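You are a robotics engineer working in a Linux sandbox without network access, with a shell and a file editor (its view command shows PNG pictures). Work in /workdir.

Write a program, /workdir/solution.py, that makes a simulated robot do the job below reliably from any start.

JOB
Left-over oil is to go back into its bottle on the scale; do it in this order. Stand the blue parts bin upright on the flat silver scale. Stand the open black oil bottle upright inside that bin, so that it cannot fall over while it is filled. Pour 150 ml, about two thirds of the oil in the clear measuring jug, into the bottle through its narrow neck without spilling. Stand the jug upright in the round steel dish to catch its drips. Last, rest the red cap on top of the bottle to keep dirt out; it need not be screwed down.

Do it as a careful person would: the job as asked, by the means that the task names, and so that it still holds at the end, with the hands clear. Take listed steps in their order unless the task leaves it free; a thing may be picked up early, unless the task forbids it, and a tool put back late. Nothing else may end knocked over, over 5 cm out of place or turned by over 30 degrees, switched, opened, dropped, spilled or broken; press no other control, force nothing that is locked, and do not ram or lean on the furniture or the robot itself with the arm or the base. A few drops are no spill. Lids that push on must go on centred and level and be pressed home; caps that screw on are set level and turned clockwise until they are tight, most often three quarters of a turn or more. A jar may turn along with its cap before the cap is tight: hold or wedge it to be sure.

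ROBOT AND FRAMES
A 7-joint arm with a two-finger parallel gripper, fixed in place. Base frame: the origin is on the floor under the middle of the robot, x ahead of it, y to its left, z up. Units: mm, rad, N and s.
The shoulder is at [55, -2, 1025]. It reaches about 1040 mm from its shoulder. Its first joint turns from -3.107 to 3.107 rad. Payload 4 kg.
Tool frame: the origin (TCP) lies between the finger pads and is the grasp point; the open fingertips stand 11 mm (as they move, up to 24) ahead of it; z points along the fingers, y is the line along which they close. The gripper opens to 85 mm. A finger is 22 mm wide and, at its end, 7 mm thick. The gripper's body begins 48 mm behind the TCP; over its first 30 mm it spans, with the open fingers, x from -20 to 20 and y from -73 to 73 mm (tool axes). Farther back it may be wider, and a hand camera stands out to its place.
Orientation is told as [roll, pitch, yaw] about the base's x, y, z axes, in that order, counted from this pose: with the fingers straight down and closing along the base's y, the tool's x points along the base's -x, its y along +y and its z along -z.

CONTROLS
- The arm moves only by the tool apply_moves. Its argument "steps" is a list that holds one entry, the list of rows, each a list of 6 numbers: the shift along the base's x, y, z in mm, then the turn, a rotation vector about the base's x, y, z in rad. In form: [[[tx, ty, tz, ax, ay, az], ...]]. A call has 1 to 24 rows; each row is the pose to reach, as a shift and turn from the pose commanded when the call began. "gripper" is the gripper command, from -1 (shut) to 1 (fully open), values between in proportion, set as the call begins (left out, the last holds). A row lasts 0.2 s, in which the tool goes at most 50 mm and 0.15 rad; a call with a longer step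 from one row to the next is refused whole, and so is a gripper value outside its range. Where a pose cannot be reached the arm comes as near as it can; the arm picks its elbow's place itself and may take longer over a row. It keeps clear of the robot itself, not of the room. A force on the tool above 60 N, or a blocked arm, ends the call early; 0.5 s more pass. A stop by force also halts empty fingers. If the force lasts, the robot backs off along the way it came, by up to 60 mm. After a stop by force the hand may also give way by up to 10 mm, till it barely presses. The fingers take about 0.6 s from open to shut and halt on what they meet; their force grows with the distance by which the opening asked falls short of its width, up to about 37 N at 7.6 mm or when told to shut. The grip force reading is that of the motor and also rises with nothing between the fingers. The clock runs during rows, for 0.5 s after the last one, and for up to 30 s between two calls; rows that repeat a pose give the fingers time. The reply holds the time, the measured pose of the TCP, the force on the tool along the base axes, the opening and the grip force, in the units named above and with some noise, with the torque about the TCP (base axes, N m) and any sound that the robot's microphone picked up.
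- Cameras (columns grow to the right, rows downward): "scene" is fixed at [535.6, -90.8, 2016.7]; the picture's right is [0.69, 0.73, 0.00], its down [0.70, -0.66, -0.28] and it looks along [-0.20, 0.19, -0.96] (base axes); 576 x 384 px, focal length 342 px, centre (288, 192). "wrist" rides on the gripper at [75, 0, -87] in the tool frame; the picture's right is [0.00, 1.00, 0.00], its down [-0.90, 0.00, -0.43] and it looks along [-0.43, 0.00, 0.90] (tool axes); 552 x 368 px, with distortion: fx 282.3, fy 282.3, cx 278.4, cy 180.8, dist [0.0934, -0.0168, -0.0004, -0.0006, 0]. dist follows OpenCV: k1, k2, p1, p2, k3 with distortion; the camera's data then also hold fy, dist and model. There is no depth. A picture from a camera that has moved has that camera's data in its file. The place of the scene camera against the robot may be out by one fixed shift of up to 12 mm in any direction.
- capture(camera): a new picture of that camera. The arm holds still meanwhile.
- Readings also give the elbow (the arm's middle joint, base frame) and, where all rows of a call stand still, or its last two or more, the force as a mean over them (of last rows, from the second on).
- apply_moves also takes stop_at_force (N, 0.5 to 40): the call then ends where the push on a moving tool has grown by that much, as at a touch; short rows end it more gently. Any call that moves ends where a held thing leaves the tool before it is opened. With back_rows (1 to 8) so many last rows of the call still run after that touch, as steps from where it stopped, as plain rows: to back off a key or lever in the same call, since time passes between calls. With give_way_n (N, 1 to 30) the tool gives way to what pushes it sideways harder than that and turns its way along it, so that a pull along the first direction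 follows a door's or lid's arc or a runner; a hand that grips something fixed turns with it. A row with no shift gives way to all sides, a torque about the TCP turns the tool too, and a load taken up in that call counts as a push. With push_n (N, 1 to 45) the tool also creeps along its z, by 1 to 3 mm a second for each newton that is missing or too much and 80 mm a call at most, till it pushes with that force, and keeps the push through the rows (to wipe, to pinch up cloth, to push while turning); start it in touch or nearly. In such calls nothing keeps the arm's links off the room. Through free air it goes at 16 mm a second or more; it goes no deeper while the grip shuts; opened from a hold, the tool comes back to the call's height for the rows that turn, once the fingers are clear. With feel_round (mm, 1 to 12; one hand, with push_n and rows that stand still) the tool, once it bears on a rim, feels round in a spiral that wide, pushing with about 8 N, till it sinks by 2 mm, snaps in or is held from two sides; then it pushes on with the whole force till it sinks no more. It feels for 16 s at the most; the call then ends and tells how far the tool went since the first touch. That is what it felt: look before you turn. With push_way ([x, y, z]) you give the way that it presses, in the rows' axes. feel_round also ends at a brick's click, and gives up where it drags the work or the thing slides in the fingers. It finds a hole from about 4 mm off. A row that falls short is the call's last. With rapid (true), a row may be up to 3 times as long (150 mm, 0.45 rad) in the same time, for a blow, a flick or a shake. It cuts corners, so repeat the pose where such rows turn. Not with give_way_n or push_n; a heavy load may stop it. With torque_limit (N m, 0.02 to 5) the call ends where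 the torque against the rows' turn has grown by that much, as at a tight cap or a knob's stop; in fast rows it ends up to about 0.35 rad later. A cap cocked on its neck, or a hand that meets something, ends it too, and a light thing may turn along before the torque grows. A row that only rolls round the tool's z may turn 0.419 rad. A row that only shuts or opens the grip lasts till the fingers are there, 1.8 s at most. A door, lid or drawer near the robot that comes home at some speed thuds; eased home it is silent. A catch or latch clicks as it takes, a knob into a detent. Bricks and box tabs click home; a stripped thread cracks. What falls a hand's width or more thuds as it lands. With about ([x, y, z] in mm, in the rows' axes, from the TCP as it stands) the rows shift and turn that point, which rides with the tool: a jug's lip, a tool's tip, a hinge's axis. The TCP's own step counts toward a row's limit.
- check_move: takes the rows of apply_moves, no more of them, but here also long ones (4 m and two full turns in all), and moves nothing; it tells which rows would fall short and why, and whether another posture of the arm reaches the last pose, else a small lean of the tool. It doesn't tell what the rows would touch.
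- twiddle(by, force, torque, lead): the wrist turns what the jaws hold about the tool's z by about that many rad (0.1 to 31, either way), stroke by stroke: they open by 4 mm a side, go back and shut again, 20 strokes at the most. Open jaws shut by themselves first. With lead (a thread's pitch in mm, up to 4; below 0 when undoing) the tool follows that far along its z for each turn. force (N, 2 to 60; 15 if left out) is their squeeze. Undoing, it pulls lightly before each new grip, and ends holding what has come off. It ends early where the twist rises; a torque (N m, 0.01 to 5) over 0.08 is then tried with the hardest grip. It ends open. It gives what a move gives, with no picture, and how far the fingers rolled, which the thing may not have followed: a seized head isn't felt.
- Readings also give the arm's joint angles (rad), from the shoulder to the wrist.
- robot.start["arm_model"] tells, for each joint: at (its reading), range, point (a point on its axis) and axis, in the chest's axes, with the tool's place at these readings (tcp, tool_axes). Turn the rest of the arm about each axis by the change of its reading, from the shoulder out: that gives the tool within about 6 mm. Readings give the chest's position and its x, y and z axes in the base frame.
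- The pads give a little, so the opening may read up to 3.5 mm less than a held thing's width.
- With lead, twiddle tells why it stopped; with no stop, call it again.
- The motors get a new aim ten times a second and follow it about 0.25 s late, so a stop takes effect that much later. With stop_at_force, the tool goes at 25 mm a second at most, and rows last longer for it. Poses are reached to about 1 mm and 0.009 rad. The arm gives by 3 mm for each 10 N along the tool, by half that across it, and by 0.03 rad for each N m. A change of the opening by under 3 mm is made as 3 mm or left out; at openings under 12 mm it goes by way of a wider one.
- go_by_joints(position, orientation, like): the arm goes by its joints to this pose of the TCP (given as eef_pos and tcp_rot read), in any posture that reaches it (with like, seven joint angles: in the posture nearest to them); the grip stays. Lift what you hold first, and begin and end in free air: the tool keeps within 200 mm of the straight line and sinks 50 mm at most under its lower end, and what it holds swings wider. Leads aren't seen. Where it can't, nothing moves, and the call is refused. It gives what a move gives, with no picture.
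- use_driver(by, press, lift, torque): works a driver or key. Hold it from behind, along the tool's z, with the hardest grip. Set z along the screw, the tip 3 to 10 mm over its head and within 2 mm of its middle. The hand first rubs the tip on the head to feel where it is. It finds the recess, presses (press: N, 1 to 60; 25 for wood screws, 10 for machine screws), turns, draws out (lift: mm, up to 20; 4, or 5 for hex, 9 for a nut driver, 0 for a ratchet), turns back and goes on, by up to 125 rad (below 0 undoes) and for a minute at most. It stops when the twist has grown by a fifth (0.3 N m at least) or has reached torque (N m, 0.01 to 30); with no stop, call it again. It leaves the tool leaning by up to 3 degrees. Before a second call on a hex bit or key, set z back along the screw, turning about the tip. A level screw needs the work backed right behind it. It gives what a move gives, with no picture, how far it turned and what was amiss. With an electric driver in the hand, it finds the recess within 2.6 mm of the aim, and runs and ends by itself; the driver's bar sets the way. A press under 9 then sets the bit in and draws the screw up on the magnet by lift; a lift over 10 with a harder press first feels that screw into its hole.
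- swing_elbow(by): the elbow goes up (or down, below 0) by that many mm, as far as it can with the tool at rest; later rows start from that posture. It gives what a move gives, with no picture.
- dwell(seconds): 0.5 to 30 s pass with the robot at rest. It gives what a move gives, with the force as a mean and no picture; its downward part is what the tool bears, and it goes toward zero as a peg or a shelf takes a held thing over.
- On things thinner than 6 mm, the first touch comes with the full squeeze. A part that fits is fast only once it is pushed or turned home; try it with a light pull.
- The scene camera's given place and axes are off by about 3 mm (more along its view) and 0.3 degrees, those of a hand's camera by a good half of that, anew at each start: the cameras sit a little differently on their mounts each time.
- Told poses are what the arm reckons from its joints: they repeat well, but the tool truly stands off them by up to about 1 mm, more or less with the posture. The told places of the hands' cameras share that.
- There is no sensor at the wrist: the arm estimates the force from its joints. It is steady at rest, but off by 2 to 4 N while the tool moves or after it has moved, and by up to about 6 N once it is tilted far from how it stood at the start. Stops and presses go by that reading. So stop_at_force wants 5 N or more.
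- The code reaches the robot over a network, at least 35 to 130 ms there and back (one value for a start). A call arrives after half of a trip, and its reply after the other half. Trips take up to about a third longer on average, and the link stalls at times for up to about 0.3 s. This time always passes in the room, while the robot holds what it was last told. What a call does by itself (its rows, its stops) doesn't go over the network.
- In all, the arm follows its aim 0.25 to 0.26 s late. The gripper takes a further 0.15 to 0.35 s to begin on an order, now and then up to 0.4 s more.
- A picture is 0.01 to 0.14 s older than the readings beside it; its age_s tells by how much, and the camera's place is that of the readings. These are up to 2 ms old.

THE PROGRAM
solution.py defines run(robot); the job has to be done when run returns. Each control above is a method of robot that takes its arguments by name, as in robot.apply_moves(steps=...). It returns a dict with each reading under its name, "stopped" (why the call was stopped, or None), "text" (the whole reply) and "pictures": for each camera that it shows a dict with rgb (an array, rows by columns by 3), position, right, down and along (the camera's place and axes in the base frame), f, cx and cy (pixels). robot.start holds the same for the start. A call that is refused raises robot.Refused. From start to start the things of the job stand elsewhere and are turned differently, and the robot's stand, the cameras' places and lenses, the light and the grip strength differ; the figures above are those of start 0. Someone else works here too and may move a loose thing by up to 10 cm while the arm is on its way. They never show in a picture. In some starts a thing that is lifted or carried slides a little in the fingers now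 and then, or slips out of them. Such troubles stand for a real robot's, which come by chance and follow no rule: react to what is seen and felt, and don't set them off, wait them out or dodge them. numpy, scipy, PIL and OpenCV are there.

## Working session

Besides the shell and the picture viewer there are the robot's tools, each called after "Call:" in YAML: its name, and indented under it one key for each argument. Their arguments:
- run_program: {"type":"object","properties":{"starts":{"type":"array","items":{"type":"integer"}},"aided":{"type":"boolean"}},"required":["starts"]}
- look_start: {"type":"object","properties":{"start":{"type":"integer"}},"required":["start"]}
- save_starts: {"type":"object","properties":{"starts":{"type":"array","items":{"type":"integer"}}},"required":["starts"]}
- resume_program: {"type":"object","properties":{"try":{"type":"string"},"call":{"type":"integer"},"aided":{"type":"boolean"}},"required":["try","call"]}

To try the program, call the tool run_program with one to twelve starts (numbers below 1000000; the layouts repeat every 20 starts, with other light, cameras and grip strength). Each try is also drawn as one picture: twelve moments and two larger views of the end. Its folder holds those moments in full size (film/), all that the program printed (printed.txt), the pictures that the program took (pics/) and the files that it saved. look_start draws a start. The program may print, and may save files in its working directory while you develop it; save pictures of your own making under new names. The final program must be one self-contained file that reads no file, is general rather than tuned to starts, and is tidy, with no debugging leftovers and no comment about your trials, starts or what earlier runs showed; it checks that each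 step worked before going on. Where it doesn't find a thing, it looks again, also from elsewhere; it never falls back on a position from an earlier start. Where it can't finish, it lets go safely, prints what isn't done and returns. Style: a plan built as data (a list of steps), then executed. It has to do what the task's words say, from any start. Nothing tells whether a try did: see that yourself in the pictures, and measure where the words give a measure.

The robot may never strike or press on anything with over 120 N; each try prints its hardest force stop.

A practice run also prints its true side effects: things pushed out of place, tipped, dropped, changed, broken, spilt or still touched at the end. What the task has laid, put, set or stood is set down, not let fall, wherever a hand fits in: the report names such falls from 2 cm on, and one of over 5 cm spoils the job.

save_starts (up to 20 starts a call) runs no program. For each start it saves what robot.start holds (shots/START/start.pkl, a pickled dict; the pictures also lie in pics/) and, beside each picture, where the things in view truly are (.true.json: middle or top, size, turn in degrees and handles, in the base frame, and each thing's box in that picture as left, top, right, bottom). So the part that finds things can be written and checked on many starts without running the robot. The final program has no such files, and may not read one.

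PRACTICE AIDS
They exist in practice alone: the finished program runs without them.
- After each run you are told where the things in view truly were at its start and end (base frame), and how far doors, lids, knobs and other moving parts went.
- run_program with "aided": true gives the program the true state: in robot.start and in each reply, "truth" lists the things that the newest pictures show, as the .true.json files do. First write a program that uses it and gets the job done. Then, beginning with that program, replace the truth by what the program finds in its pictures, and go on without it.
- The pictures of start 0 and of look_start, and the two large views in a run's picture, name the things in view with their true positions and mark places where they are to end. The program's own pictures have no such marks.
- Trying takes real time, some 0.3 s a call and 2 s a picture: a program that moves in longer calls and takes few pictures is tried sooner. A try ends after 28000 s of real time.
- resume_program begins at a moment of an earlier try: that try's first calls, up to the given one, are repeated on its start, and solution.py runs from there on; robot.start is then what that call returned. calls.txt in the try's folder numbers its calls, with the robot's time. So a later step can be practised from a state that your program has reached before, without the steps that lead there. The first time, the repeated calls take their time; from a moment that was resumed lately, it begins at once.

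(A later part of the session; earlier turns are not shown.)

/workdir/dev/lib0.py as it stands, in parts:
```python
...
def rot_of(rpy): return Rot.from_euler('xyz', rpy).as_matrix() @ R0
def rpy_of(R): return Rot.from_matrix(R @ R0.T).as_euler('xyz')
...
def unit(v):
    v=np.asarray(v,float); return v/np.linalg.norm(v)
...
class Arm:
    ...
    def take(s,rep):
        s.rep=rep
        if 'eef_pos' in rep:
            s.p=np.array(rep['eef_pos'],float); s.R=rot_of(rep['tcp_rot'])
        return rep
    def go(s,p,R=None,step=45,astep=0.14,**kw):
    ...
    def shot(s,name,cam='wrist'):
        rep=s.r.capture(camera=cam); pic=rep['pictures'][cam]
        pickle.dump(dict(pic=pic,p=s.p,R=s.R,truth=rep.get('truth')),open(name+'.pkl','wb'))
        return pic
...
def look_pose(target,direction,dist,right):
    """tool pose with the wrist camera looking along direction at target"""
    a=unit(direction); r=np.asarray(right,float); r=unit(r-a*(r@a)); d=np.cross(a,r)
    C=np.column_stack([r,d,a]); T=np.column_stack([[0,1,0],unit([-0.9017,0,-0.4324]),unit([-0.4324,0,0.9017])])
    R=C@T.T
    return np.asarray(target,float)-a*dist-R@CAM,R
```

```bash
cd /workdir; ls runs/002_start0 runs/002_start0/pics; cat runs/002_start0/calls.txt | cut -c1-150 | head -8; grep -v "^{'stopped': None, 'text': 'clock" runs/002_start0/printed.txt | grep -E "^\{|top|side|short" | cut -c1-400 | tail -28
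cat > dev/mont.py <<'EOF'
import sys,pickle,cv2,numpy as np
# usage: mont.py out cols scale files...
out,cols,sc=sys.argv[1],int(sys.argv[2]),float(sys.argv[3])
ims=[]
for f in sys.argv[4:]:
    if f.endswith('.pkl'): im=pickle.load(open(f,'rb'))['pic']['rgb'][:,:,::-1].copy()
    else: im=cv2.imread(f)
    im=cv2.resize(im,None,fx=sc,fy=sc,interpolation=cv2.INTER_CUBIC if sc>1 else cv2.INTER_AREA)
    cv2.putText(im,'/'.join(f.split('/')[-1:]),(4,14),0,0.45,(0,255,255),1)
    ims.append(im)
h=max(i.shape[0] for i in ims); w=max(i.shape[1] for i in ims)
rows=(len(ims)+cols-1)//cols
M=np.zeros((rows*h,cols*w,3),np.uint8)
for k,i in enumerate(ims): M[k//cols*h:k//cols*h+i.shape[0],k%cols*w:k%cols*w+i.shape[1]]=i
cv2.imwrite(out,M)
EOF
cd runs/002_start0; python3 ../../dev/mont.py /tmp/a.png 2 1.3 dish_top.pkl jug_top.pkl jug_side.pkl jug_side1.pkl;  python3 ../../dev/mont.py /tmp/b.png 2 1.3 bot_top.pkl bot_side.pkl scale_top.pkl bin_top.pkl
```

```text
runs/002_start0:
bin_side.pkl
bin_top.pkl
bot_side.pkl
bot_top.pkl
calls.txt
dish_top.pkl
film
film.png
jug_side.pkl
jug_side1.pkl
jug_top.pkl
lid_top.pkl
pics
printed.txt
scale_top.pkl
solution.py

runs/002_start0/pics:
000_scene.json
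000_scene.png
000_wrist.json
000_wrist.png
005_wrist.json
005_wrist.png
008_wrist.json
008_wrist.png
011_wrist.json
011_wrist.png
016_wrist.json
016_wrist.png
019_wrist.json
019_wrist.png
022_wrist.json
022_wrist.png
026_wrist.json
026_wrist.png
029_wrist.json
029_wrist.png
033_wrist.json
033_wrist.png
036_wrist.json
036_wrist.png
1 1.2 s apply_moves
2 1.3 s check_move
3 5.3 s apply_moves
4 5.3 s capture
5 5.4 s check_move
6 7.0 s apply_moves
7 7.1 s capture
8 7.2 s check_move
{'stopped': None, 'text': 'every row is in reach', 'every row is in reach': '', 'truth': [{'name': 'parts bin', 'centre': [141.0, 453.0, 922.0], 'size': [150.0, 235.0, 125.0], 'yaw': -45.0, 'tilt': 0, 'foot_top_z': [860.0, 985.0], 'handles': [[60.0, 372.0, 925.0]]}, {'name': 'kitchen scale pan', 'top': [310.0, 324.0, 878.0], 'size': [146.0, 140.0], 'yaw': -45.0}, {'name': 'motor oil bottle', 'cent
chest axes: [[1.0, 0.0, 0.0], [0.0, 1.0, 0.0], [0.0, 0.0, 1.0]] dict_keys(['stopped', 'text', 'clock', 'eef_pos', 'tcp_rot', 'contact_force', 'ft_torque', 'width', 'gripper_force', 'joint angles', 'elbow', "joints allow a turn about the tool's z of", 'chest position', 'chest axes', 'truth', 'pictures'])
jug_side0 [441. -75. 919.] [3.14 1.22 0.79]
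{'stopped': None, 'text': 'every row is in reach', 'every row is in reach': '', 'truth': [{'name': 'parts bin', 'centre': [141.0, 453.0, 922.0], 'size': [150.0, 235.0, 125.0], 'yaw': -45.0, 'tilt': 0, 'foot_top_z': [860.0, 985.0], 'handles': [[60.0, 372.0, 925.0]]}, {'name': 'kitchen scale pan', 'top': [310.0, 324.0, 878.0], 'size': [146.0, 140.0], 'yaw': -45.0}, {'name': 'motor oil bottle', 'cent
jug_side1 [ 428.  -88. 1045.] [ 0.    1.34 -2.36]
{'stopped': None, 'text': 'every row is in reach', 'every row is in reach': '', 'truth': [{'name': 'parts bin', 'centre': [141.0, 453.0, 922.0], 'size': [150.0, 235.0, 125.0], 'yaw': -45.0, 'tilt': 0, 'foot_top_z': [860.0, 985.0], 'handles': [[60.0, 372.0, 925.0]]}, {'name': 'kitchen scale pan', 'top': [310.0, 324.0, 878.0], 'size': [146.0, 140.0], 'yaw': -45.0}, {'name': 'motor oil bottle', 'cent
chest axes: [[1.0, 0.0, 0.0], [0.0, 1.0, 0.0], [0.0, 0.0, 1.0]] dict_keys(['stopped', 'text', 'clock', 'eef_pos', 'tcp_rot', 'contact_force', 'ft_torque', 'width', 'gripper_force', 'joint angles', 'elbow', "joints allow a turn about the tool's z of", 'chest position', 'chest axes', 'truth', 'pictures'])
lid_top [ 441.  158. 1120.] [ 0.    0.74 -2.36]
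{'stopped': None, 'text': 'every row is in reach', 'every row is in reach': '', 'truth': [{'name': 'parts bin', 'centre': [141.0, 453.0, 922.0], 'size': [150.0, 235.0, 125.0], 'yaw': -45.0, 'tilt': 0, 'foot_top_z': [860.0, 985.0], 'handles': [[60.0, 372.0, 925.0]]}, {'name': 'kitchen scale pan', 'top': [310.0, 324.0, 878.0], 'size': [146.0, 140.0], 'yaw': -45.0}, {'name': 'motor oil bottle', 'cent
chest axes: [[1.0, 0.0001, 0.0], [-0.0001, 1.0, 0.0], [0.0, 0.0, 1.0]] dict_keys(['stopped', 'text', 'clock', 'eef_pos', 'tcp_rot', 'contact_force', 'ft_torque', 'width', 'gripper_force', 'joint angles', 'elbow', "joints allow a turn about the tool's z of", 'chest position', 'chest axes', 'truth', 'pictures'])
bot_top [ 375.  120. 1190.] [ 0.    0.45 -2.36]
{'stopped': None, 'text': 'every row is in reach', 'every row is in reach': '', 'truth': [{'name': 'parts bin', 'centre': [141.0, 453.0, 922.0], 'size': [150.0, 235.0, 125.0], 'yaw': -45.0, 'tilt': 0, 'foot_top_z': [860.0, 985.0], 'handles': [[60.0, 372.0, 925.0]]}, {'name': 'kitchen scale pan', 'top': [310.0, 324.0, 878.0], 'size': [146.0, 140.0], 'yaw': -45.0}, {'name': 'motor oil bottle', 'cent
chest axes: [[1.0, 0.0, 0.0], [0.0, 1.0, 0.0], [0.0, 0.0, 1.0]] dict_keys(['stopped', 'text', 'clock', 'eef_pos', 'tcp_rot', 'contact_force', 'ft_torque', 'width', 'gripper_force', 'joint angles', 'elbow', "joints allow a turn about the tool's z of", 'chest position', 'chest axes', 'truth', 'pictures'])
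bot_side [ 278.   23. 1106.] [ 0.    1.34 -2.36]
{'stopped': None, 'text': 'every row is in reach', 'every row is in reach': '', 'truth': [{'name': 'parts bin', 'centre': [141.0, 453.0, 922.0], 'size': [150.0, 235.0, 125.0], 'yaw': -45.0, 'tilt': 0, 'foot_top_z': [860.0, 985.0], 'handles': [[60.0, 372.0, 925.0]]}, {'name': 'kitchen scale pan', 'top': [310.0, 324.0, 878.0], 'size': [146.0, 140.0], 'yaw': -45.0}, {'name': 'motor oil bottle', 'cent
chest axes: [[1.0, 0.0, 0.0], [0.0, 1.0, 0.0], [0.0, 0.0, 1.0]] dict_keys(['stopped', 'text', 'clock', 'eef_pos', 'tcp_rot', 'contact_force', 'ft_torque', 'width', 'gripper_force', 'joint angles', 'elbow', "joints allow a turn about the tool's z of", 'chest position', 'chest axes', 'truth', 'pictures'])
scale_top [ 276.  290. 1138.] [ 0.    0.45 -2.36]
{'stopped': None, 'text': 'every row is in reach', 'every row is in reach': '', 'truth': [{'name': 'parts bin', 'centre': [141.0, 453.0, 922.0], 'size': [150.0, 235.0, 125.0], 'yaw': -45.0, 'tilt': 0, 'foot_top_z': [860.0, 985.0], 'handles': [[60.0, 372.0, 925.0]]}, {'name': 'kitchen scale pan', 'top': [310.0, 324.0, 878.0], 'size': [146.0, 140.0], 'yaw': -45.0}, {'name': 'motor oil bottle', 'cent
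chest axes: [[1.0, 0.0, 0.0], [0.0, 1.0, 0.0], [0.0, 0.0, 1.0]] dict_keys(['stopped', 'text', 'clock', 'eef_pos', 'tcp_rot', 'contact_force', 'ft_torque', 'width', 'gripper_force', 'joint angles', 'elbow', "joints allow a turn about the tool's z of", 'chest position', 'chest axes', 'truth', 'pictures'])
bin_top [ 120.  432. 1191.] [ 0.    0.45 -2.36]
{'stopped': None, 'text': 'every row is in reach', 'every row is in reach': '', 'truth': [{'name': 'parts bin', 'centre': [141.0, 453.0, 922.0], 'size': [150.0, 235.0, 125.0], 'yaw': -45.0, 'tilt': 0, 'foot_top_z': [860.0, 985.0], 'handles': [[60.0, 372.0, 925.0]]}, {'name': 'kitchen scale pan', 'top': [310.0, 324.0, 878.0], 'size': [146.0, 140.0], 'yaw': -45.0}, {'name': 'motor oil bottle', 'cent
chest axes: [[1.0, 0.0, 0.0], [0.0, 1.0, 0.0], [0.0, 0.0, 1.0]] dict_keys(['stopped', 'text', 'clock', 'eef_pos', 'tcp_rot', 'contact_force', 'ft_torque', 'width', 'gripper_force', 'joint angles', 'elbow', "joints allow a turn about the tool's z of", 'chest position', 'chest axes', 'truth', 'pictures'])
bin_side [ -19.  293. 1105.] [-0.    1.23 -2.36]
{'stopped': None, 'text': "would fall short: row 2, 3, 4 (row 2: the arm would meet the robot's body; short by 53.0 mm and 0.209 rad; no clear posture reaches the last pose from here; it does with the tool turned by [-0.122, -0.122, -0.489] rad about the base axes)", 'would fall short': "row 2, 3, 4 (row 2: the arm would meet the robot's body; short by 53.0 mm and 0.209 rad; no clear posture reach
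short by 161.58343589032086 clock: 26.1
out of reach, approached as far as the arm can: row 2 (row 2: the arm would meet the robot's body; short by 19.0 mm and 0.07 rad)
out of reach, approached as far as the arm can: row 2 (row 2: the arm would meet the robot's body; short by 19.0 mm and 0.07 rad)
chest axes: [[1.0, 0.0, 0.0], [0.0, 1.0, 0.0], [0.0, 0.0, 1.0]] dict_keys(['stopped', 'text', 'clock', 'eef_pos', 'tcp_rot', 'contact_force', 'ft_torque', 'width', 'gripper_force', 'joint angles', 'elbow', 'out of reach, approached as far as the arm can', "joints allow a turn about the tool's z of", 'chest position', 'chest axes', 'truth', 'pictures'])
```

View /tmp/a.png

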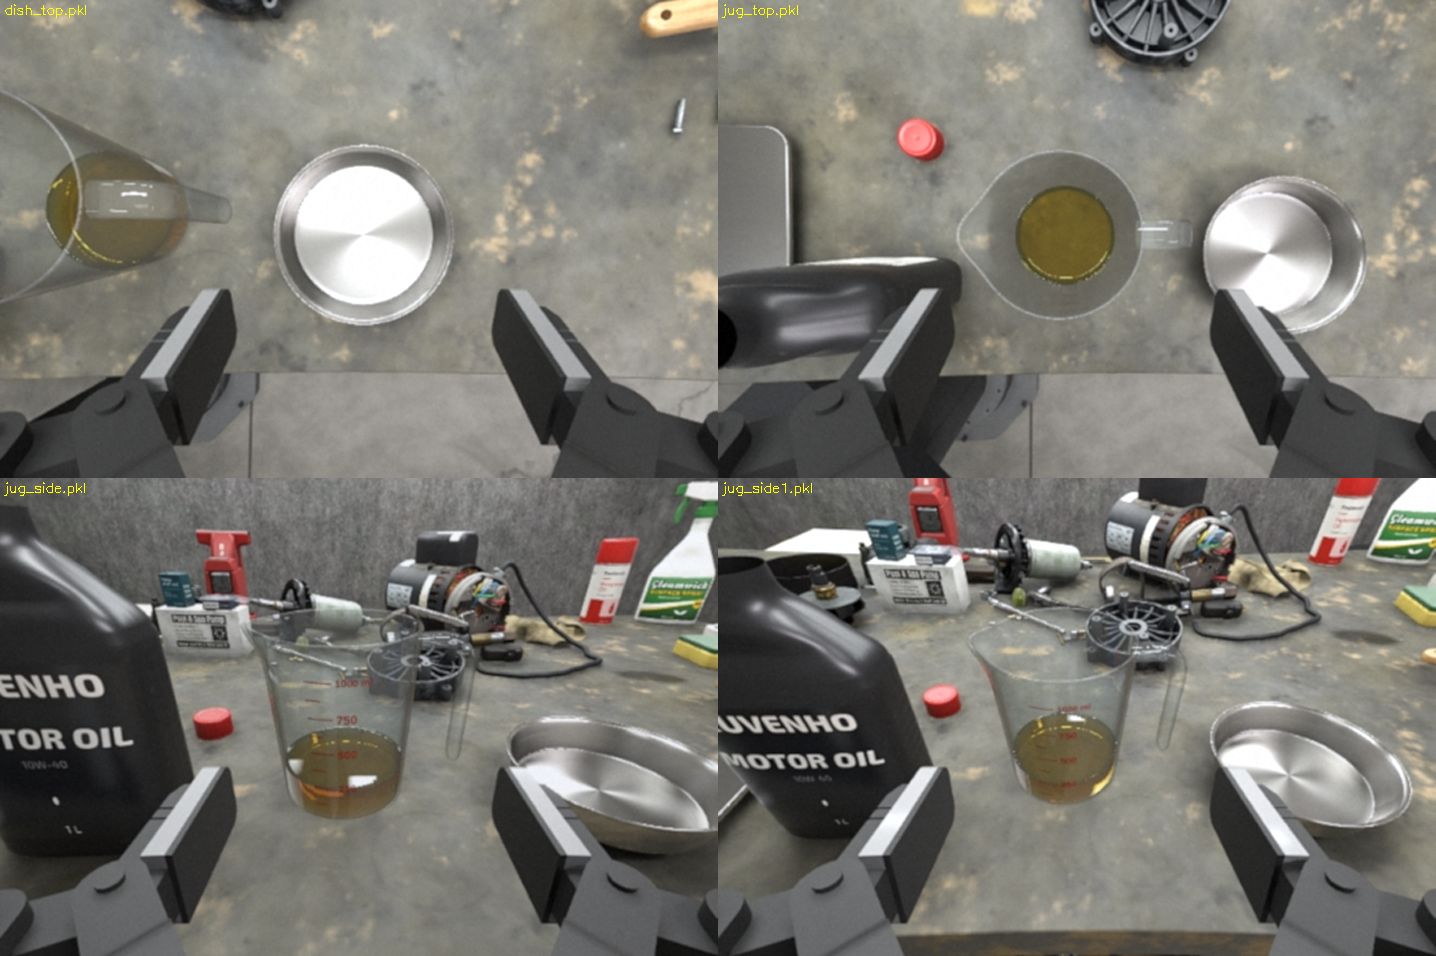

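View /tmp/b.png

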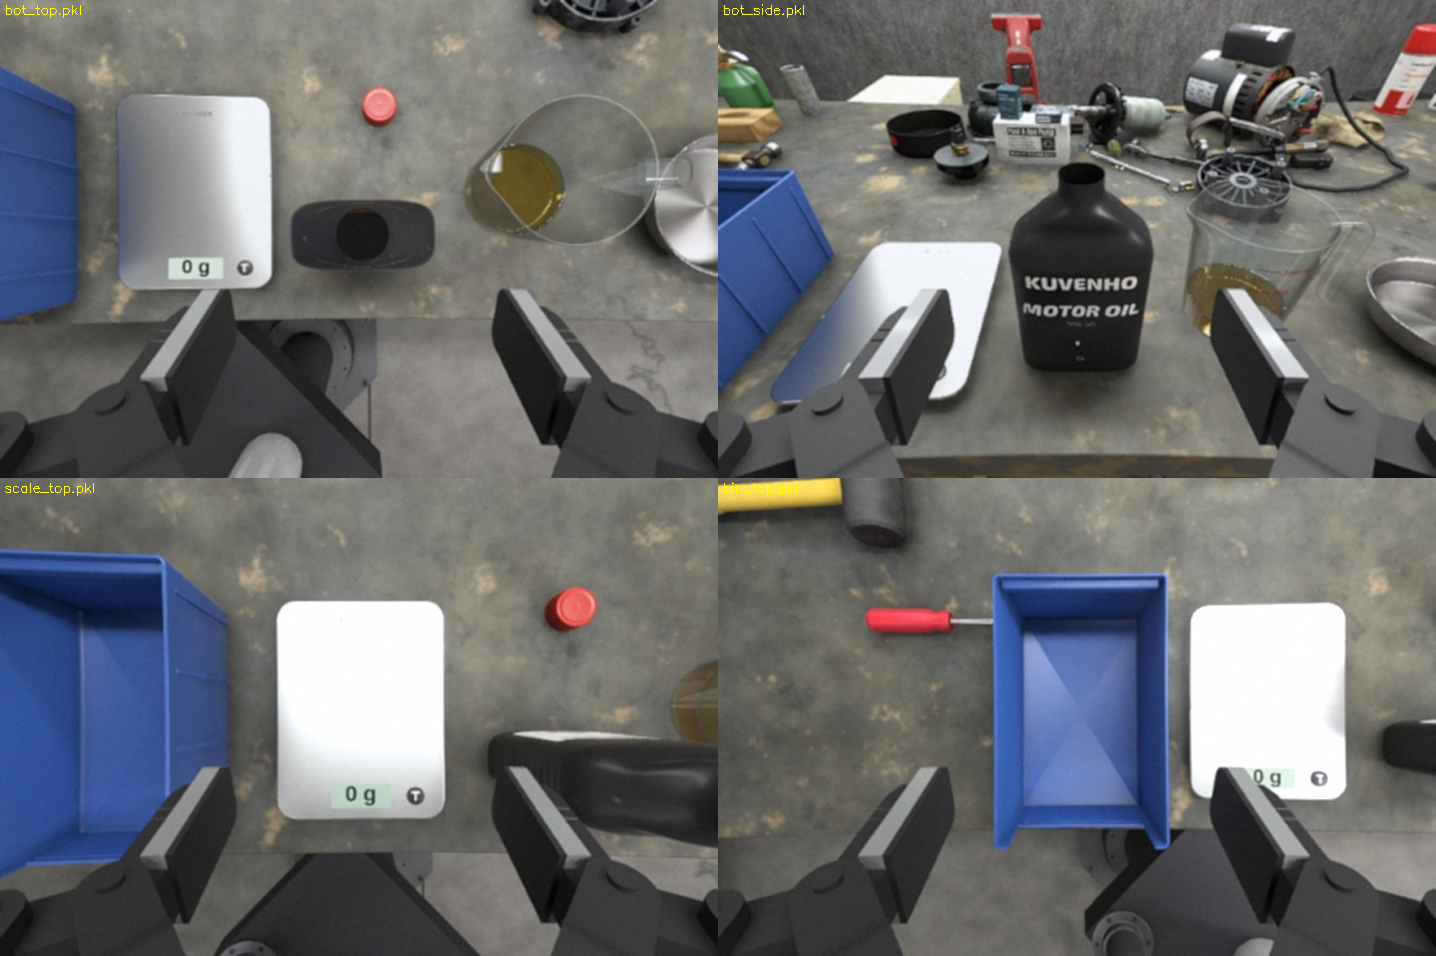

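```bash
cd /workdir; cat dev/lib0.py > solution.py; cat >> solution.py <<'EOF'
def run(robot):
    A=Arm(robot)
    T={t['name']:t for t in robot.start['truth']}
    y=math.radians(T['parts bin']['yaw'])
    u=np.array([math.cos(y),math.sin(y),0]); v=np.cross(Z,u)
    A.go(A.p+[0,0,120])
    c=lambda n:np.array(T[n]['centre'])
    J=c('measuring jug'); B=c('motor oil bottle'); N=c('parts bin')
    views=[('j0',J+[0,0,70],-Z,170,u),
      ('j1',J+[0,0,70]+60*u,-Z,130,u),
      ('j2',J+[0,0,70]-60*u,-Z,130,u),
      ('j3',J+[0,0,60],v-Z,220,u),
      ('j4',J+[0,0,-30],v-0.45*Z,230,u),
      ('j5',J+[0,0,-30]+70*u,v-0.45*Z,230,u),
      ('j6',J+[0,0,-30]-70*u,v-0.45*Z,230,u),
      ('b0',B+[0,0,0],v-0.45*Z,260,u),
      ('b1',B+[0,0,70],v-0.45*Z,200,u),
      ('b2',B+[0,0,110],v-1.2*Z,180,u),
      ('b3',B+[0,0,110],-Z,150,u),
      ('l0',c('lid'),-Z+0.15*u*0,330,u),
      ('s0',c('kitchen scale')-60*v,-Z,200,u),
      ('n0',N+[0,0,60],-Z,260,u),
      ('n1',N+[0,0,40],-Z+0.5*v,280,u),
      ('n2',N+[0,0,0],-Z-0.9*u,330,u+Z),
    ]
    for name,t,d,dist,r in views:
        p,R=look_pose(t,d,dist,r)
        rep=A.go(p,R)
        print(name,p.round(),rep['joint angles'])
        A.shot(name)
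EOF
```

```text
(no output)
```

Call:
run_program:
  starts: [11]
  aided: true

```text
start 11: the program ran to its end; ended at 16 s after 33 calls; force stops 0; side effects: none; picture: runs/003_start11/film.png
truly, at the start (base frame, mm): parts bin middle [283.0, 453.0, 922.0], turned -45.0 degrees; kitchen scale pan top [451.0, 324.0, 878.0], turned -45.0 degrees; motor oil bottle middle [537.0, 141.0, 971.0], turned -45.0 degrees; tub top [283.0, 453.0, 864.0], turned -45.0 degrees; measuring jug middle [703.0, 46.0, 932.0], turned -45.0 degrees; dish top [827.0, -106.0, 874.0], turned -45.0 degrees; lid middle [658.0, 233.0, 871.0], turned -45.0 degrees; kitchen scale tare button middle [416.0, 211.0, 879.0], slid to -0.0 (shut 0.0, open 2.0); kitchen scale middle [438.0, 311.0, 869.0], turned -45.0 degrees
truly, at the end (base frame, mm): parts bin middle [283.0, 453.0, 922.0], turned -45.0 degrees; kitchen scale pan top [451.0, 324.0, 878.0], turned -45.0 degrees; motor oil bottle middle [537.0, 141.0, 971.0], turned -45.0 degrees; tub top [283.0, 453.0, 864.0], turned -45.0 degrees; measuring jug middle [703.0, 46.0, 932.0], turned -45.0 degrees; dish top [827.0, -106.0, 874.0], turned -45.0 degrees; lid middle [658.0, 233.0, 871.0], turned -45.0 degrees; kitchen scale tare button middle [416.0, 211.0, 879.0], slid to -0.0 (shut 0.0, open 2.0); kitchen scale middle [438.0, 311.0, 869.0], turned -45.0 degrees
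truly, parts that move: kitchen scale tare button slides from 0 (shut) to 2 (open) mm: -0 at the start, -0 to -0 on the way, -0 at the end
85.2
gripper_force: 0.0
joint angles: [-2.585, -0.59, -1.473, 1.274, -0.831, 2.051, -3.061]
elbow: [258.0, 136.0, 1370.9]
out of reach, approached as far as the arm can: row 1 (row 1: joint 6, 7 at its end (1 is at the shoulder); short by 19.0 mm and 0.087 rad)
joints allow a turn about the tool's z of: [0.0, -6.283]
chest position: [0.2, 0.0, 1024.8]
chest axes: [[1.0, 0.0, 0.0], [0.0, 1.0, 0.0], [0.0, 0.0, 1.0]]
s0 [374. 247. 958.] [-2.585, -0.59, -1.473, 1.274, -0.831, 2.051, -3.061]
short by 489.4526906379781 clock: 14.4
eef_pos: [453.3, -17.7, 1160.3]
tcp_rot: [0.227, 0.152, -0.754]
contact_force: [-2.2, -1.6, 0.6]
ft_torque: [0.19, -0.29, -0.24]
width: 85.2
gripper_force: 0.0
joint angles: [-2.564, -0.586, -1.461, 1.293, -0.833, 2.04, -3.068]
elbow: [252.8, 139.0, 1371.9]
out of reach, approached as far as the arm can: row 1 (row 1: joint 6, 7 at its end (1 is at the shoulder); short by 37.0 mm and 0.122 rad)
joints allow a turn about the tool's z of: [0.0, -6.283]
chest position: [0.2, 0.0, 1024.8]
chest axes: [[1.0, 0.0, 0.0], [0.0, 1.0, 0.0], [0.0, 0.0, 1.0]]
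n0 [ 262.  432. 1131.] [-2.564, -0.586, -1.461, 1.293, -0.833, 2.04, -3.068]
short by 464.83782537102064 clock: 15.3
eef_pos: [449.7, -13.7, 1158.6]
tcp_rot: [0.227, 0.152, -0.763]
contact_force: [-2.4, -0.2, 0.4]
ft_torque: [-0.1, -0.45, -0.2]
width: 85.2
gripper_force: 0.1
joint angles: [-2.539, -0.599, -1.421, 1.316, -0.841, 2.046, -3.06]
elbow: [254.1, 145.9, 1369.1]
out of reach, approached as far as the arm can: row 1 (row 1: joint 6, 7 at its end (1 is at the shoulder); short by 34.0 mm and 0.122 rad)
joints allow a turn about the tool's z of: [0.0, -6.283]
chest position: [0.2, 0.0, 1024.8]
chest axes: [[1.0, 0.0, 0.0], [0.0, 1.0, 0.0], [0.0, 0.0, 1.0]]
n1 [ 211.  381. 1100.] [-2.539, -0.599, -1.421, 1.316, -0.841, 2.046, -3.06]
short by 358.97414437803644 clock: 16.2
eef_pos: [449.7, -13.3, 1156.9]
tcp_rot: [0.227, 0.159, -0.768]
contact_force: [-1.9, -1.1, 0.6]
ft_torque: [0.03, -0.3, -0.18]
width: 85.2
gripper_force: 0.0
joint angles: [-2.541, -0.6, -1.422, 1.319, -0.843, 2.047, -3.063]
elbow: [255.0, 145.9, 1368.0]
out of reach, approached as far as the arm can: row 1 (row 1: joint 6, 7 at its end (1 is at the shoulder); short by 25.0 mm and 0.122 rad)
joints allow a turn about the tool's z of: [0.0, -6.283]
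chest position: [0.2, 0.0, 1024.8]
chest axes: [[1.0, 0.0, 0.0], [0.0, 1.0, 0.0], [0.0, 0.0, 1.0]]
n2 [ 365.  328. 1085.] [-2.541, -0.6, -1.422, 1.319, -0.843, 2.047, -3.063]
```

```bash
cd /workdir; grep -E "^[a-z][0-9] |out of reach" runs/003_start11/printed.txt | cut -c1-170 | head -12; python3 -c "
import pickle
import numpy as np
np.set_printoptions(precision=4,suppress=True,linewidth=150)
for i in range(20):
    s=pickle.load(open(f'shots/{i}/start.pkl','rb'))
    print(i,s['joint angles'],s['elbow'])
from scipy.spatial.transform import Rotation as Rot
for i in (0,1,11,17):
    m=pickle.load(open(f'shots/{i}/start.pkl','rb'))['arm_model']
    P=np.array(m['point']+[m['tcp']]);A=np.array(m['axis']);Rt=np.array(m['tool_axes']).T
    # unwind to zero
    for j in range(6,-1,-1):
        R=Rot.from_rotvec(-m['at'][j]*A[j]/np.linalg.norm(A[j])).as_matrix()
        P[j+1:]=(P[j+1:]-P[j])@R.T+P[j]; A[j+1:]=A[j+1:]@R.T; Rt=R@Rt
    if i in (0,11): print(np.hstack([P[:7].round(1),A.round(3)]),P[7],Rt.round(3))
"
```

```text
out of reach, approached as far as the arm can: row 5 (row 5: joint 6, 7 at its end (1 is at the shoulder); short by 14.0 mm and 0.087 rad)
j0 [ 682.   25. 1061.] [-2.604, -0.492, -1.656, 1.091, -0.646, 2.051, -3.063]
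out of reach, approached as far as the arm can: row 1 (row 1: joint 6, 7 at its end (1 is at the shoulder); short by 22.0 mm and 0.122 rad)
j1 [ 724.  -18. 1021.] [-2.602, -0.497, -1.651, 1.101, -0.653, 2.04, -3.07]
out of reach, approached as far as the arm can: row 1 (row 1: joint 6, 7 at its end (1 is at the shoulder); short by 18.0 mm and 0.122 rad)
j2 [ 639.   67. 1021.] [-2.592, -0.518, -1.606, 1.108, -0.681, 2.049, -3.065]
out of reach, approached as far as the arm can: row 1 (row 1: joint 6, 7 at its end (1 is at the shoulder); short by 14.0 mm and 0.122 rad)
j3 [ 633.  -24. 1048.] [-2.602, -0.522, -1.609, 1.117, -0.691, 2.047, -3.067]
out of reach, approached as far as the arm can: row 1 (row 1: joint 6, 7 at its end (1 is at the shoulder); short by 16.0 mm and 0.122 rad)
j4 [617. -40. 924.] [-2.615, -0.524, -1.613, 1.133, -0.707, 2.044, -3.068]
out of reach, approached as far as the arm can: row 1 (row 1: joint 6, 7 at its end (1 is at the shoulder); short by 18.0 mm and 0.105 rad)
j5 [667. -89. 924.] [-2.632, -0.529, -1.62, 1.147, -0.724, 2.042, -3.07]
0 [-1.173, 0.557, -1.876, 1.567, 0.539, 1.733, 2.485] [132.1, -205.9, 1385.0]
1 [-0.356, 0.435, -0.955, 1.213, 0.353, 1.66, 2.623] [219.1, -67.9, 1408.9]
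2 [-2.206, -0.635, -1.119, 1.569, -0.586, 1.834, -2.133] [203.8, 210.0, 1359.9]
3 [-0.066, 0.0, 0.014, 1.593, 0.0, 1.55, -3.06] [58.9, -5.1, 1446.0]
4 [-1.22, 0.545, -1.862, 1.567, 0.525, 1.723, 2.541] [119.8, -204.0, 1388.2]
5 [2.061, -0.616, 1.134, 1.62, 0.562, 1.775, 2.258] [179.8, -205.9, 1371.1]
6 [-0.106, 0.0, 0.002, 1.593, 0.0, 1.55, -3.033] [59.1, -4.9, 1446.1]
7 [-1.895, -0.557, -1.182, 1.571, -0.522, 1.772, -2.484] [123.1, 218.1, 1379.1]
8 [-0.098, -0.002, 0.01, 1.593, 0.0, 1.55, -3.035] [59.1, -5.0, 1446.0]
9 [-0.119, 0.0, -0.038, 1.592, 0.0, 1.55, -3.06] [59.0, -5.0, 1445.9]
10 [1.885, -0.656, 1.11, 1.618, 0.597, 1.808, 2.423] [146.1, -236.9, 1362.2]
11 [-2.213, -0.63, -1.122, 1.567, -0.583, 1.831, -2.129] [204.0, 207.9, 1361.1]
12 [1.408, 0.45, 1.983, 1.623, -0.412, 1.698, -2.581] [105.0, 182.8, 1400.9]
13 [2.018, -0.588, 1.154, 1.621, 0.543, 1.754, 2.313] [167.0, -201.9, 1377.9]
14 [-1.916, -0.449, -1.274, 1.569, -0.433, 1.698, -2.527] [114.9, 179.9, 1401.0]
15 [0.147, 0.316, 0.503, 1.241, -0.15, 1.621, -2.813] [192.9, 13.0, 1424.0]
16 [-0.522, 0.497, -1.134, 1.21, 0.45, 1.693, 2.641] [224.9, -105.0, 1397.0]
17 [-0.206, 0.353, -0.59, 1.218, 0.194, 1.625, 2.796] [198.1, -34.9, 1421.2]
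18 [-1.916, -0.45, -1.274, 1.569, -0.433, 1.698, -2.527] [114.8, 181.1, 1401.0]
19 [1.904, -0.641, 1.121, 1.62, 0.585, 1.794, 2.412] [149.0, -230.0, 1366.0]
[[  60.     0.  -128.4    0.     0.     1. ]
 [  60.    -5.4    0.     0.     1.     0. ]
 [  60.   -11.8  210.3   -0.     0.    -1. ]
 [  60.    -5.4  420.8   -0.     1.     0. ]
 [  60.     1.   629.3   -0.     0.    -1. ]
 [  60.     1.2  735.2    0.     1.     0. ]
 [  60.     1.3  902.7   -0.    -0.    -1. ]] [  59.9948    1.35   1044.6952] [[-1. -0.  0.]
 [ 0. -1.  0.]
 [ 0.  0.  1.]]
[[  60.     0.  -128.4    0.     0.     1. ]
 [  60.    -5.4    0.    -0.     1.     0. ]
 [  60.   -11.7  210.4   -0.    -0.    -1. ]
 [  60.    -5.3  420.7   -0.     1.    -0. ]
 [  59.9    1.   629.2   -0.    -0.    -1. ]
 [  60.     1.3  735.1    0.     1.    -0. ]
 [  60.     1.4  902.5   -0.    -0.    -1. ]] [  59.9759    1.3836 1044.6081] [[-1. -0.  0.]
 [ 0. -1.  0.]
 [ 0.  0.  1.]]
```

```bash
cd /workdir; cat >> dev/lib0.py <<'EOF'
class Kin:
    def __init__(s,start):
        m=start['arm_model']; s.at=np.array(m['at']); s.lim=np.array(m['range'])
        o=np.array(start['chest position']); C=np.array(start['chest axes']).T
        s.P=np.array(m['point'])@C.T+o; s.A=np.array([unit(C@a) for a in m['axis']])
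        s.tcp=C@m['tcp']+o; s.Rt=Rot.from_matrix(C@np.array(m['tool_axes']).T).as_matrix()
        s.K=[np.array([[0,-a[2],a[1]],[a[2],0,-a[0]],[-a[1],a[0],0]]) for a in s.A]
    def fk(s,q):
        R=np.eye(3); t=np.zeros(3); P=[];A=[]
        for j in range(7):
            P.append(R@s.P[j]+t); A.append(R@s.A[j]); d=q[j]-s.at[j]; K=s.K[j]
            Rj=np.eye(3)+math.sin(d)*K+(1-math.cos(d))*K@K
            t=t+R@(s.P[j]-Rj@s.P[j]); R=R@Rj
        return R@s.tcp+t,R@s.Rt,np.array(P),np.array(A)
    def ik(s,p,R,q0,rest=None,it=60):
        q=np.array(q0,float)
        for k in range(it):
            c,Rc,P,A=s.fk(q)
            e=np.r_[(p-c)/300,Rot.from_matrix(R@Rc.T).as_rotvec()]
            J=np.vstack([np.cross(A,c-P).T/300,A.T])
            Ji=J.T@np.linalg.inv(J@J.T+2e-3*np.eye(6))
            dq=Ji@e
            if rest is not None and k<it-15: dq+=(np.eye(7)-Ji@J)@(rest(q))*0.3
            elif np.linalg.norm(e)<1e-4: break
            dq*=min(1,0.4/max(abs(dq).max(),1e-9))
            q=np.clip(q+dq,s.lim[:,0],s.lim[:,1])
        return q,np.linalg.norm(e)
    def natural(s,p,R):
        w=p-309*R[:,2]; az=math.atan2(w[1],w[0]-60); best=None
        def rest(q):
            g=np.zeros(7); g[2]=-q[2]*0.6
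            return g-np.sign(q)*np.maximum(0,abs(q)-(s.lim[:,1]-0.5))*3
        for q5,q6 in((0,1.2),(0,-1.0),(1.5,1),(-1.5,1)):
          for q7 in (-1.5,1.5):
            q,e=s.ik(p,R,[az,0.4,0,1.4,q5,q6,q7],rest)
            if e<2e-3:
                mar=np.minimum(q-s.lim[:,0],s.lim[:,1]-q)
                cost=np.sum(np.maximum(0,0.8-mar)**2)*3+0.2*q[2]**2+0.05*q[4]**2+0.03*q[6]**2
                if best is None or cost<best[0]: best=(cost,q)
        return None if best is None else best[1]
def jump(A,K,p,R):
    q=K.natural(p,R)
    if q is None: print('no ik'); return None
    try: rep=A.take(A.r.go_by_joints(position=[float(x) for x in p],orientation=[float(x) for x in rpy_of(R)],like=[float(x) for x in q]))
    except A.r.Refused as e: print('refused',e,q.round(2)); return None
    return rep
EOF
python3 - <<'EOF'
import re
s=open('/workdir/solution.py').read()
body=s[s.index('def run'):]
body=body.replace("    A.go(A.p+[0,0,120])\n","    K=Kin(robot.start)\n    A.go(A.p+[0,0,120])\n    r=jump(A,K,np.array([400,0,1280.]),rot_of([0,0,math.pi]));print(r['clock'],r['joint angles'])\n")
open('/workdir/solution.py','w').write(open('/workdir/dev/lib0.py').read()+body)
EOF
```

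```text
(no output)
```

Call:
run_program:
  starts: [11]
  aided: true

```text
start 11: the program crashed; ended at 1 s after 1 calls; force stops 0; side effects: none; picture: runs/004_start11/film.png
truly, at the start (base frame, mm): parts bin middle [283.0, 453.0, 922.0], turned -45.0 degrees; kitchen scale pan top [451.0, 324.0, 878.0], turned -45.0 degrees; motor oil bottle middle [537.0, 141.0, 971.0], turned -45.0 degrees; tub top [283.0, 453.0, 864.0], turned -45.0 degrees; measuring jug middle [703.0, 46.0, 932.0], turned -45.0 degrees; dish top [827.0, -106.0, 874.0], turned -45.0 degrees; lid middle [658.0, 233.0, 871.0], turned -45.0 degrees; kitchen scale tare button middle [416.0, 211.0, 879.0], slid to -0.0 (shut 0.0, open 2.0); kitchen scale middle [438.0, 311.0, 869.0], turned -45.0 degrees
truly, at the end (base frame, mm): parts bin middle [283.0, 453.0, 922.0], turned -45.0 degrees; kitchen scale pan top [451.0, 324.0, 878.0], turned -45.0 degrees; motor oil bottle middle [537.0, 141.0, 971.0], turned -45.0 degrees; tub top [283.0, 453.0, 864.0], turned -45.0 degrees; measuring jug middle [703.0, 46.0, 932.0], turned -45.0 degrees; dish top [827.0, -106.0, 874.0], turned -45.0 degrees; lid middle [658.0, 233.0, 871.0], turned -45.0 degrees
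truly, parts that move: kitchen scale tare button slides from 0 (shut) to 2 (open) mm: -0 at the start, -0 to -0 on the way, -0 at the end
no ik
Traceback (most recent call last):
  File "solution.py", line 100, in run
    r=jump(A,K,np.array([400,0,1280.]),rot_of([0,0,math.pi]));print(r['clock'],r['joint angles'])
                                                                    ~^^^^^^^^^
TypeError: 'NoneType' object is not subscriptable
```

```bash
cd /workdir; sed -i 's/np.array(\[400,0,1280.\]),rot_of(\[0,0,math.pi\])/np.array([450,0,1220.]),rot_of([0,0.4,-2.7])/; s/A.go(A.p+\[0,0,120\])/A.go(A.p+[0,0,60])/' solution.py; grep -n "jump(A" solution.py
```

```text
87:def jump(A,K,p,R):
100:    r=jump(A,K,np.array([450,0,1220.]),rot_of([0,0.4,-2.7]));print(r['clock'],r['joint angles'])
```

Call:
run_program:
  starts: [11]
  aided: true

```text
start 11: the program ran to its end; ended at 43 s after 34 calls; force stops 0; side effects: none; picture: runs/005_start11/film.png
truly, at the start (base frame, mm): parts bin middle [283.0, 453.0, 922.0], turned -45.0 degrees; kitchen scale pan top [451.0, 324.0, 878.0], turned -45.0 degrees; motor oil bottle middle [537.0, 141.0, 971.0], turned -45.0 degrees; tub top [283.0, 453.0, 864.0], turned -45.0 degrees; measuring jug middle [703.0, 46.0, 932.0], turned -45.0 degrees; dish top [827.0, -106.0, 874.0], turned -45.0 degrees; lid middle [658.0, 233.0, 871.0], turned -45.0 degrees; kitchen scale tare button middle [416.0, 211.0, 879.0], slid to -0.0 (shut 0.0, open 2.0); kitchen scale middle [438.0, 311.0, 869.0], turned -45.0 degrees
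truly, at the end (base frame, mm): parts bin middle [283.0, 453.0, 922.0], turned -45.0 degrees; kitchen scale pan top [451.0, 324.0, 878.0], turned -45.0 degrees; motor oil bottle middle [536.0, 142.0, 971.0], turned -42.0 degrees; tub top [283.0, 453.0, 864.0], turned -45.0 degrees; measuring jug middle [701.0, 48.0, 932.0], turned -47.0 degrees; dish top [827.0, -106.0, 874.0], turned -45.0 degrees; lid middle [658.0, 233.0, 871.0], turned -45.0 degrees; kitchen scale middle [438.0, 311.0, 869.0], turned -45.0 degrees; worn shaft seal middle [658.0, 564.0, 912.0], turned -45.0 degrees; long nut driver middle [247.0, 637.0, 871.0], turned -45.0 degrees; pump impeller middle [658.0, 564.0, 904.0], turned -45.0 degrees
truly, parts that move: kitchen scale tare button slides from 0 (shut) to 2 (open) mm: -0 at the start, -0 to -0 on the way, -0 at the end; upper puller jaw turns from -6 (shut) to 28 (open) degrees: 21 at the start, 21 to 21 on the way, 21 at the end; front puller jaw turns from -6 (shut) to 28 (open) degrees: -0.3 at the start, -0.3 to -0.3 on the way, -0.3 at the end; puller spindle slides from -60 (shut) to 2 (open) mm: 0 at the start, 0 to 0 on the way, 0 at the end; puller screw turns from -14400 (shut) to 480 (open) degrees: -0 at the start, -0 to -0 on the way, -0 at the end; bearing box lid turns from 0 (shut) to 150 (open) degrees: -0 at the start, -0 to -0 on the way, -0 at the end; shaft seal box lid turns from 0 (shut) to 150 (open) degrees: -0 at the start, -0 to -0 on the way, -0 at the end; repair kit box lid turns from 0 (shut) to 150 (open) degrees: -0 at the start, -0 to -0 on the way, -0 at the end
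10.2 [-0.283, -0.052, -0.086, 1.431, -0.246, 1.438, 0.63]
j0 [ 682.   25. 1061.] [-0.162, 0.555, -0.056, 1.15, -0.344, 1.175, 0.998]
j1 [ 724.  -18. 1021.] [-0.225, 0.698, -0.058, 1.026, -0.354, 1.18, 1.068]
j2 [ 639.   67. 1021.] [-0.115, 0.468, -0.086, 1.433, -0.349, 0.96, 0.99]
j3 [ 633.  -24. 1048.] [-1.175, 0.805, -0.995, 1.826, -1.028, 0.6, 2.121]
j4 [617. -40. 924.] [-1.333, 1.56, -1.141, 1.869, -0.963, 0.489, 2.705]
j5 [667. -89. 924.] [-1.237, 1.482, -1.054, 1.613, -0.883, 0.698, 2.487]
j6 [568.  10. 924.] [-1.421, 1.759, -1.297, 2.087, -0.869, 0.175, 2.745]
b0 [ 432.   36. 1005.] [-1.689, 1.747, -1.504, 2.52, -0.888, -0.091, 2.618]
b1 [ 471.   75. 1050.] [-1.398, 1.794, -1.805, 2.51, -0.792, -0.417, 2.363]
b2 [ 489.   93. 1115.] [-1.672, 0.452, -1.609, 2.21, -1.147, 0.487, 1.943]
b3 [ 516.  120. 1120.] [-0.724, 0.223, -0.977, 1.573, -0.073, 1.063, 0.607]
l0 [ 637.  212. 1090.] [-0.18, 0.565, -0.775, 1.197, 0.262, 1.1, 0.288]
s0 [374. 247. 958.] [-0.204, 0.148, -0.888, 2.192, 0.148, 0.417, 0.01]
n0 [ 262.  432. 1131.] [0.44, 0.201, -1.004, 1.553, 0.471, 1.138, -0.745]
n1 [ 211.  381. 1100.] [0.265, -0.38, -0.983, 2.21, 0.347, 0.356, -0.838]
n2 [ 365.  328. 1085.] [0.942, 0.218, 0.798, 1.887, -1.038, 1.321, 0.852]
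```

```bash
cd /workdir/runs/005_start11; python3 ../../dev/mont.py /tmp/a.png 2 1.4 j0.pkl j3.pkl j4.pkl j5.pkl;  python3 ../../dev/mont.py /tmp/b.png 3 1 b1.pkl b2.pkl b3.pkl s0.pkl n1.pkl n2.pkl
```

```text
(no output)
```

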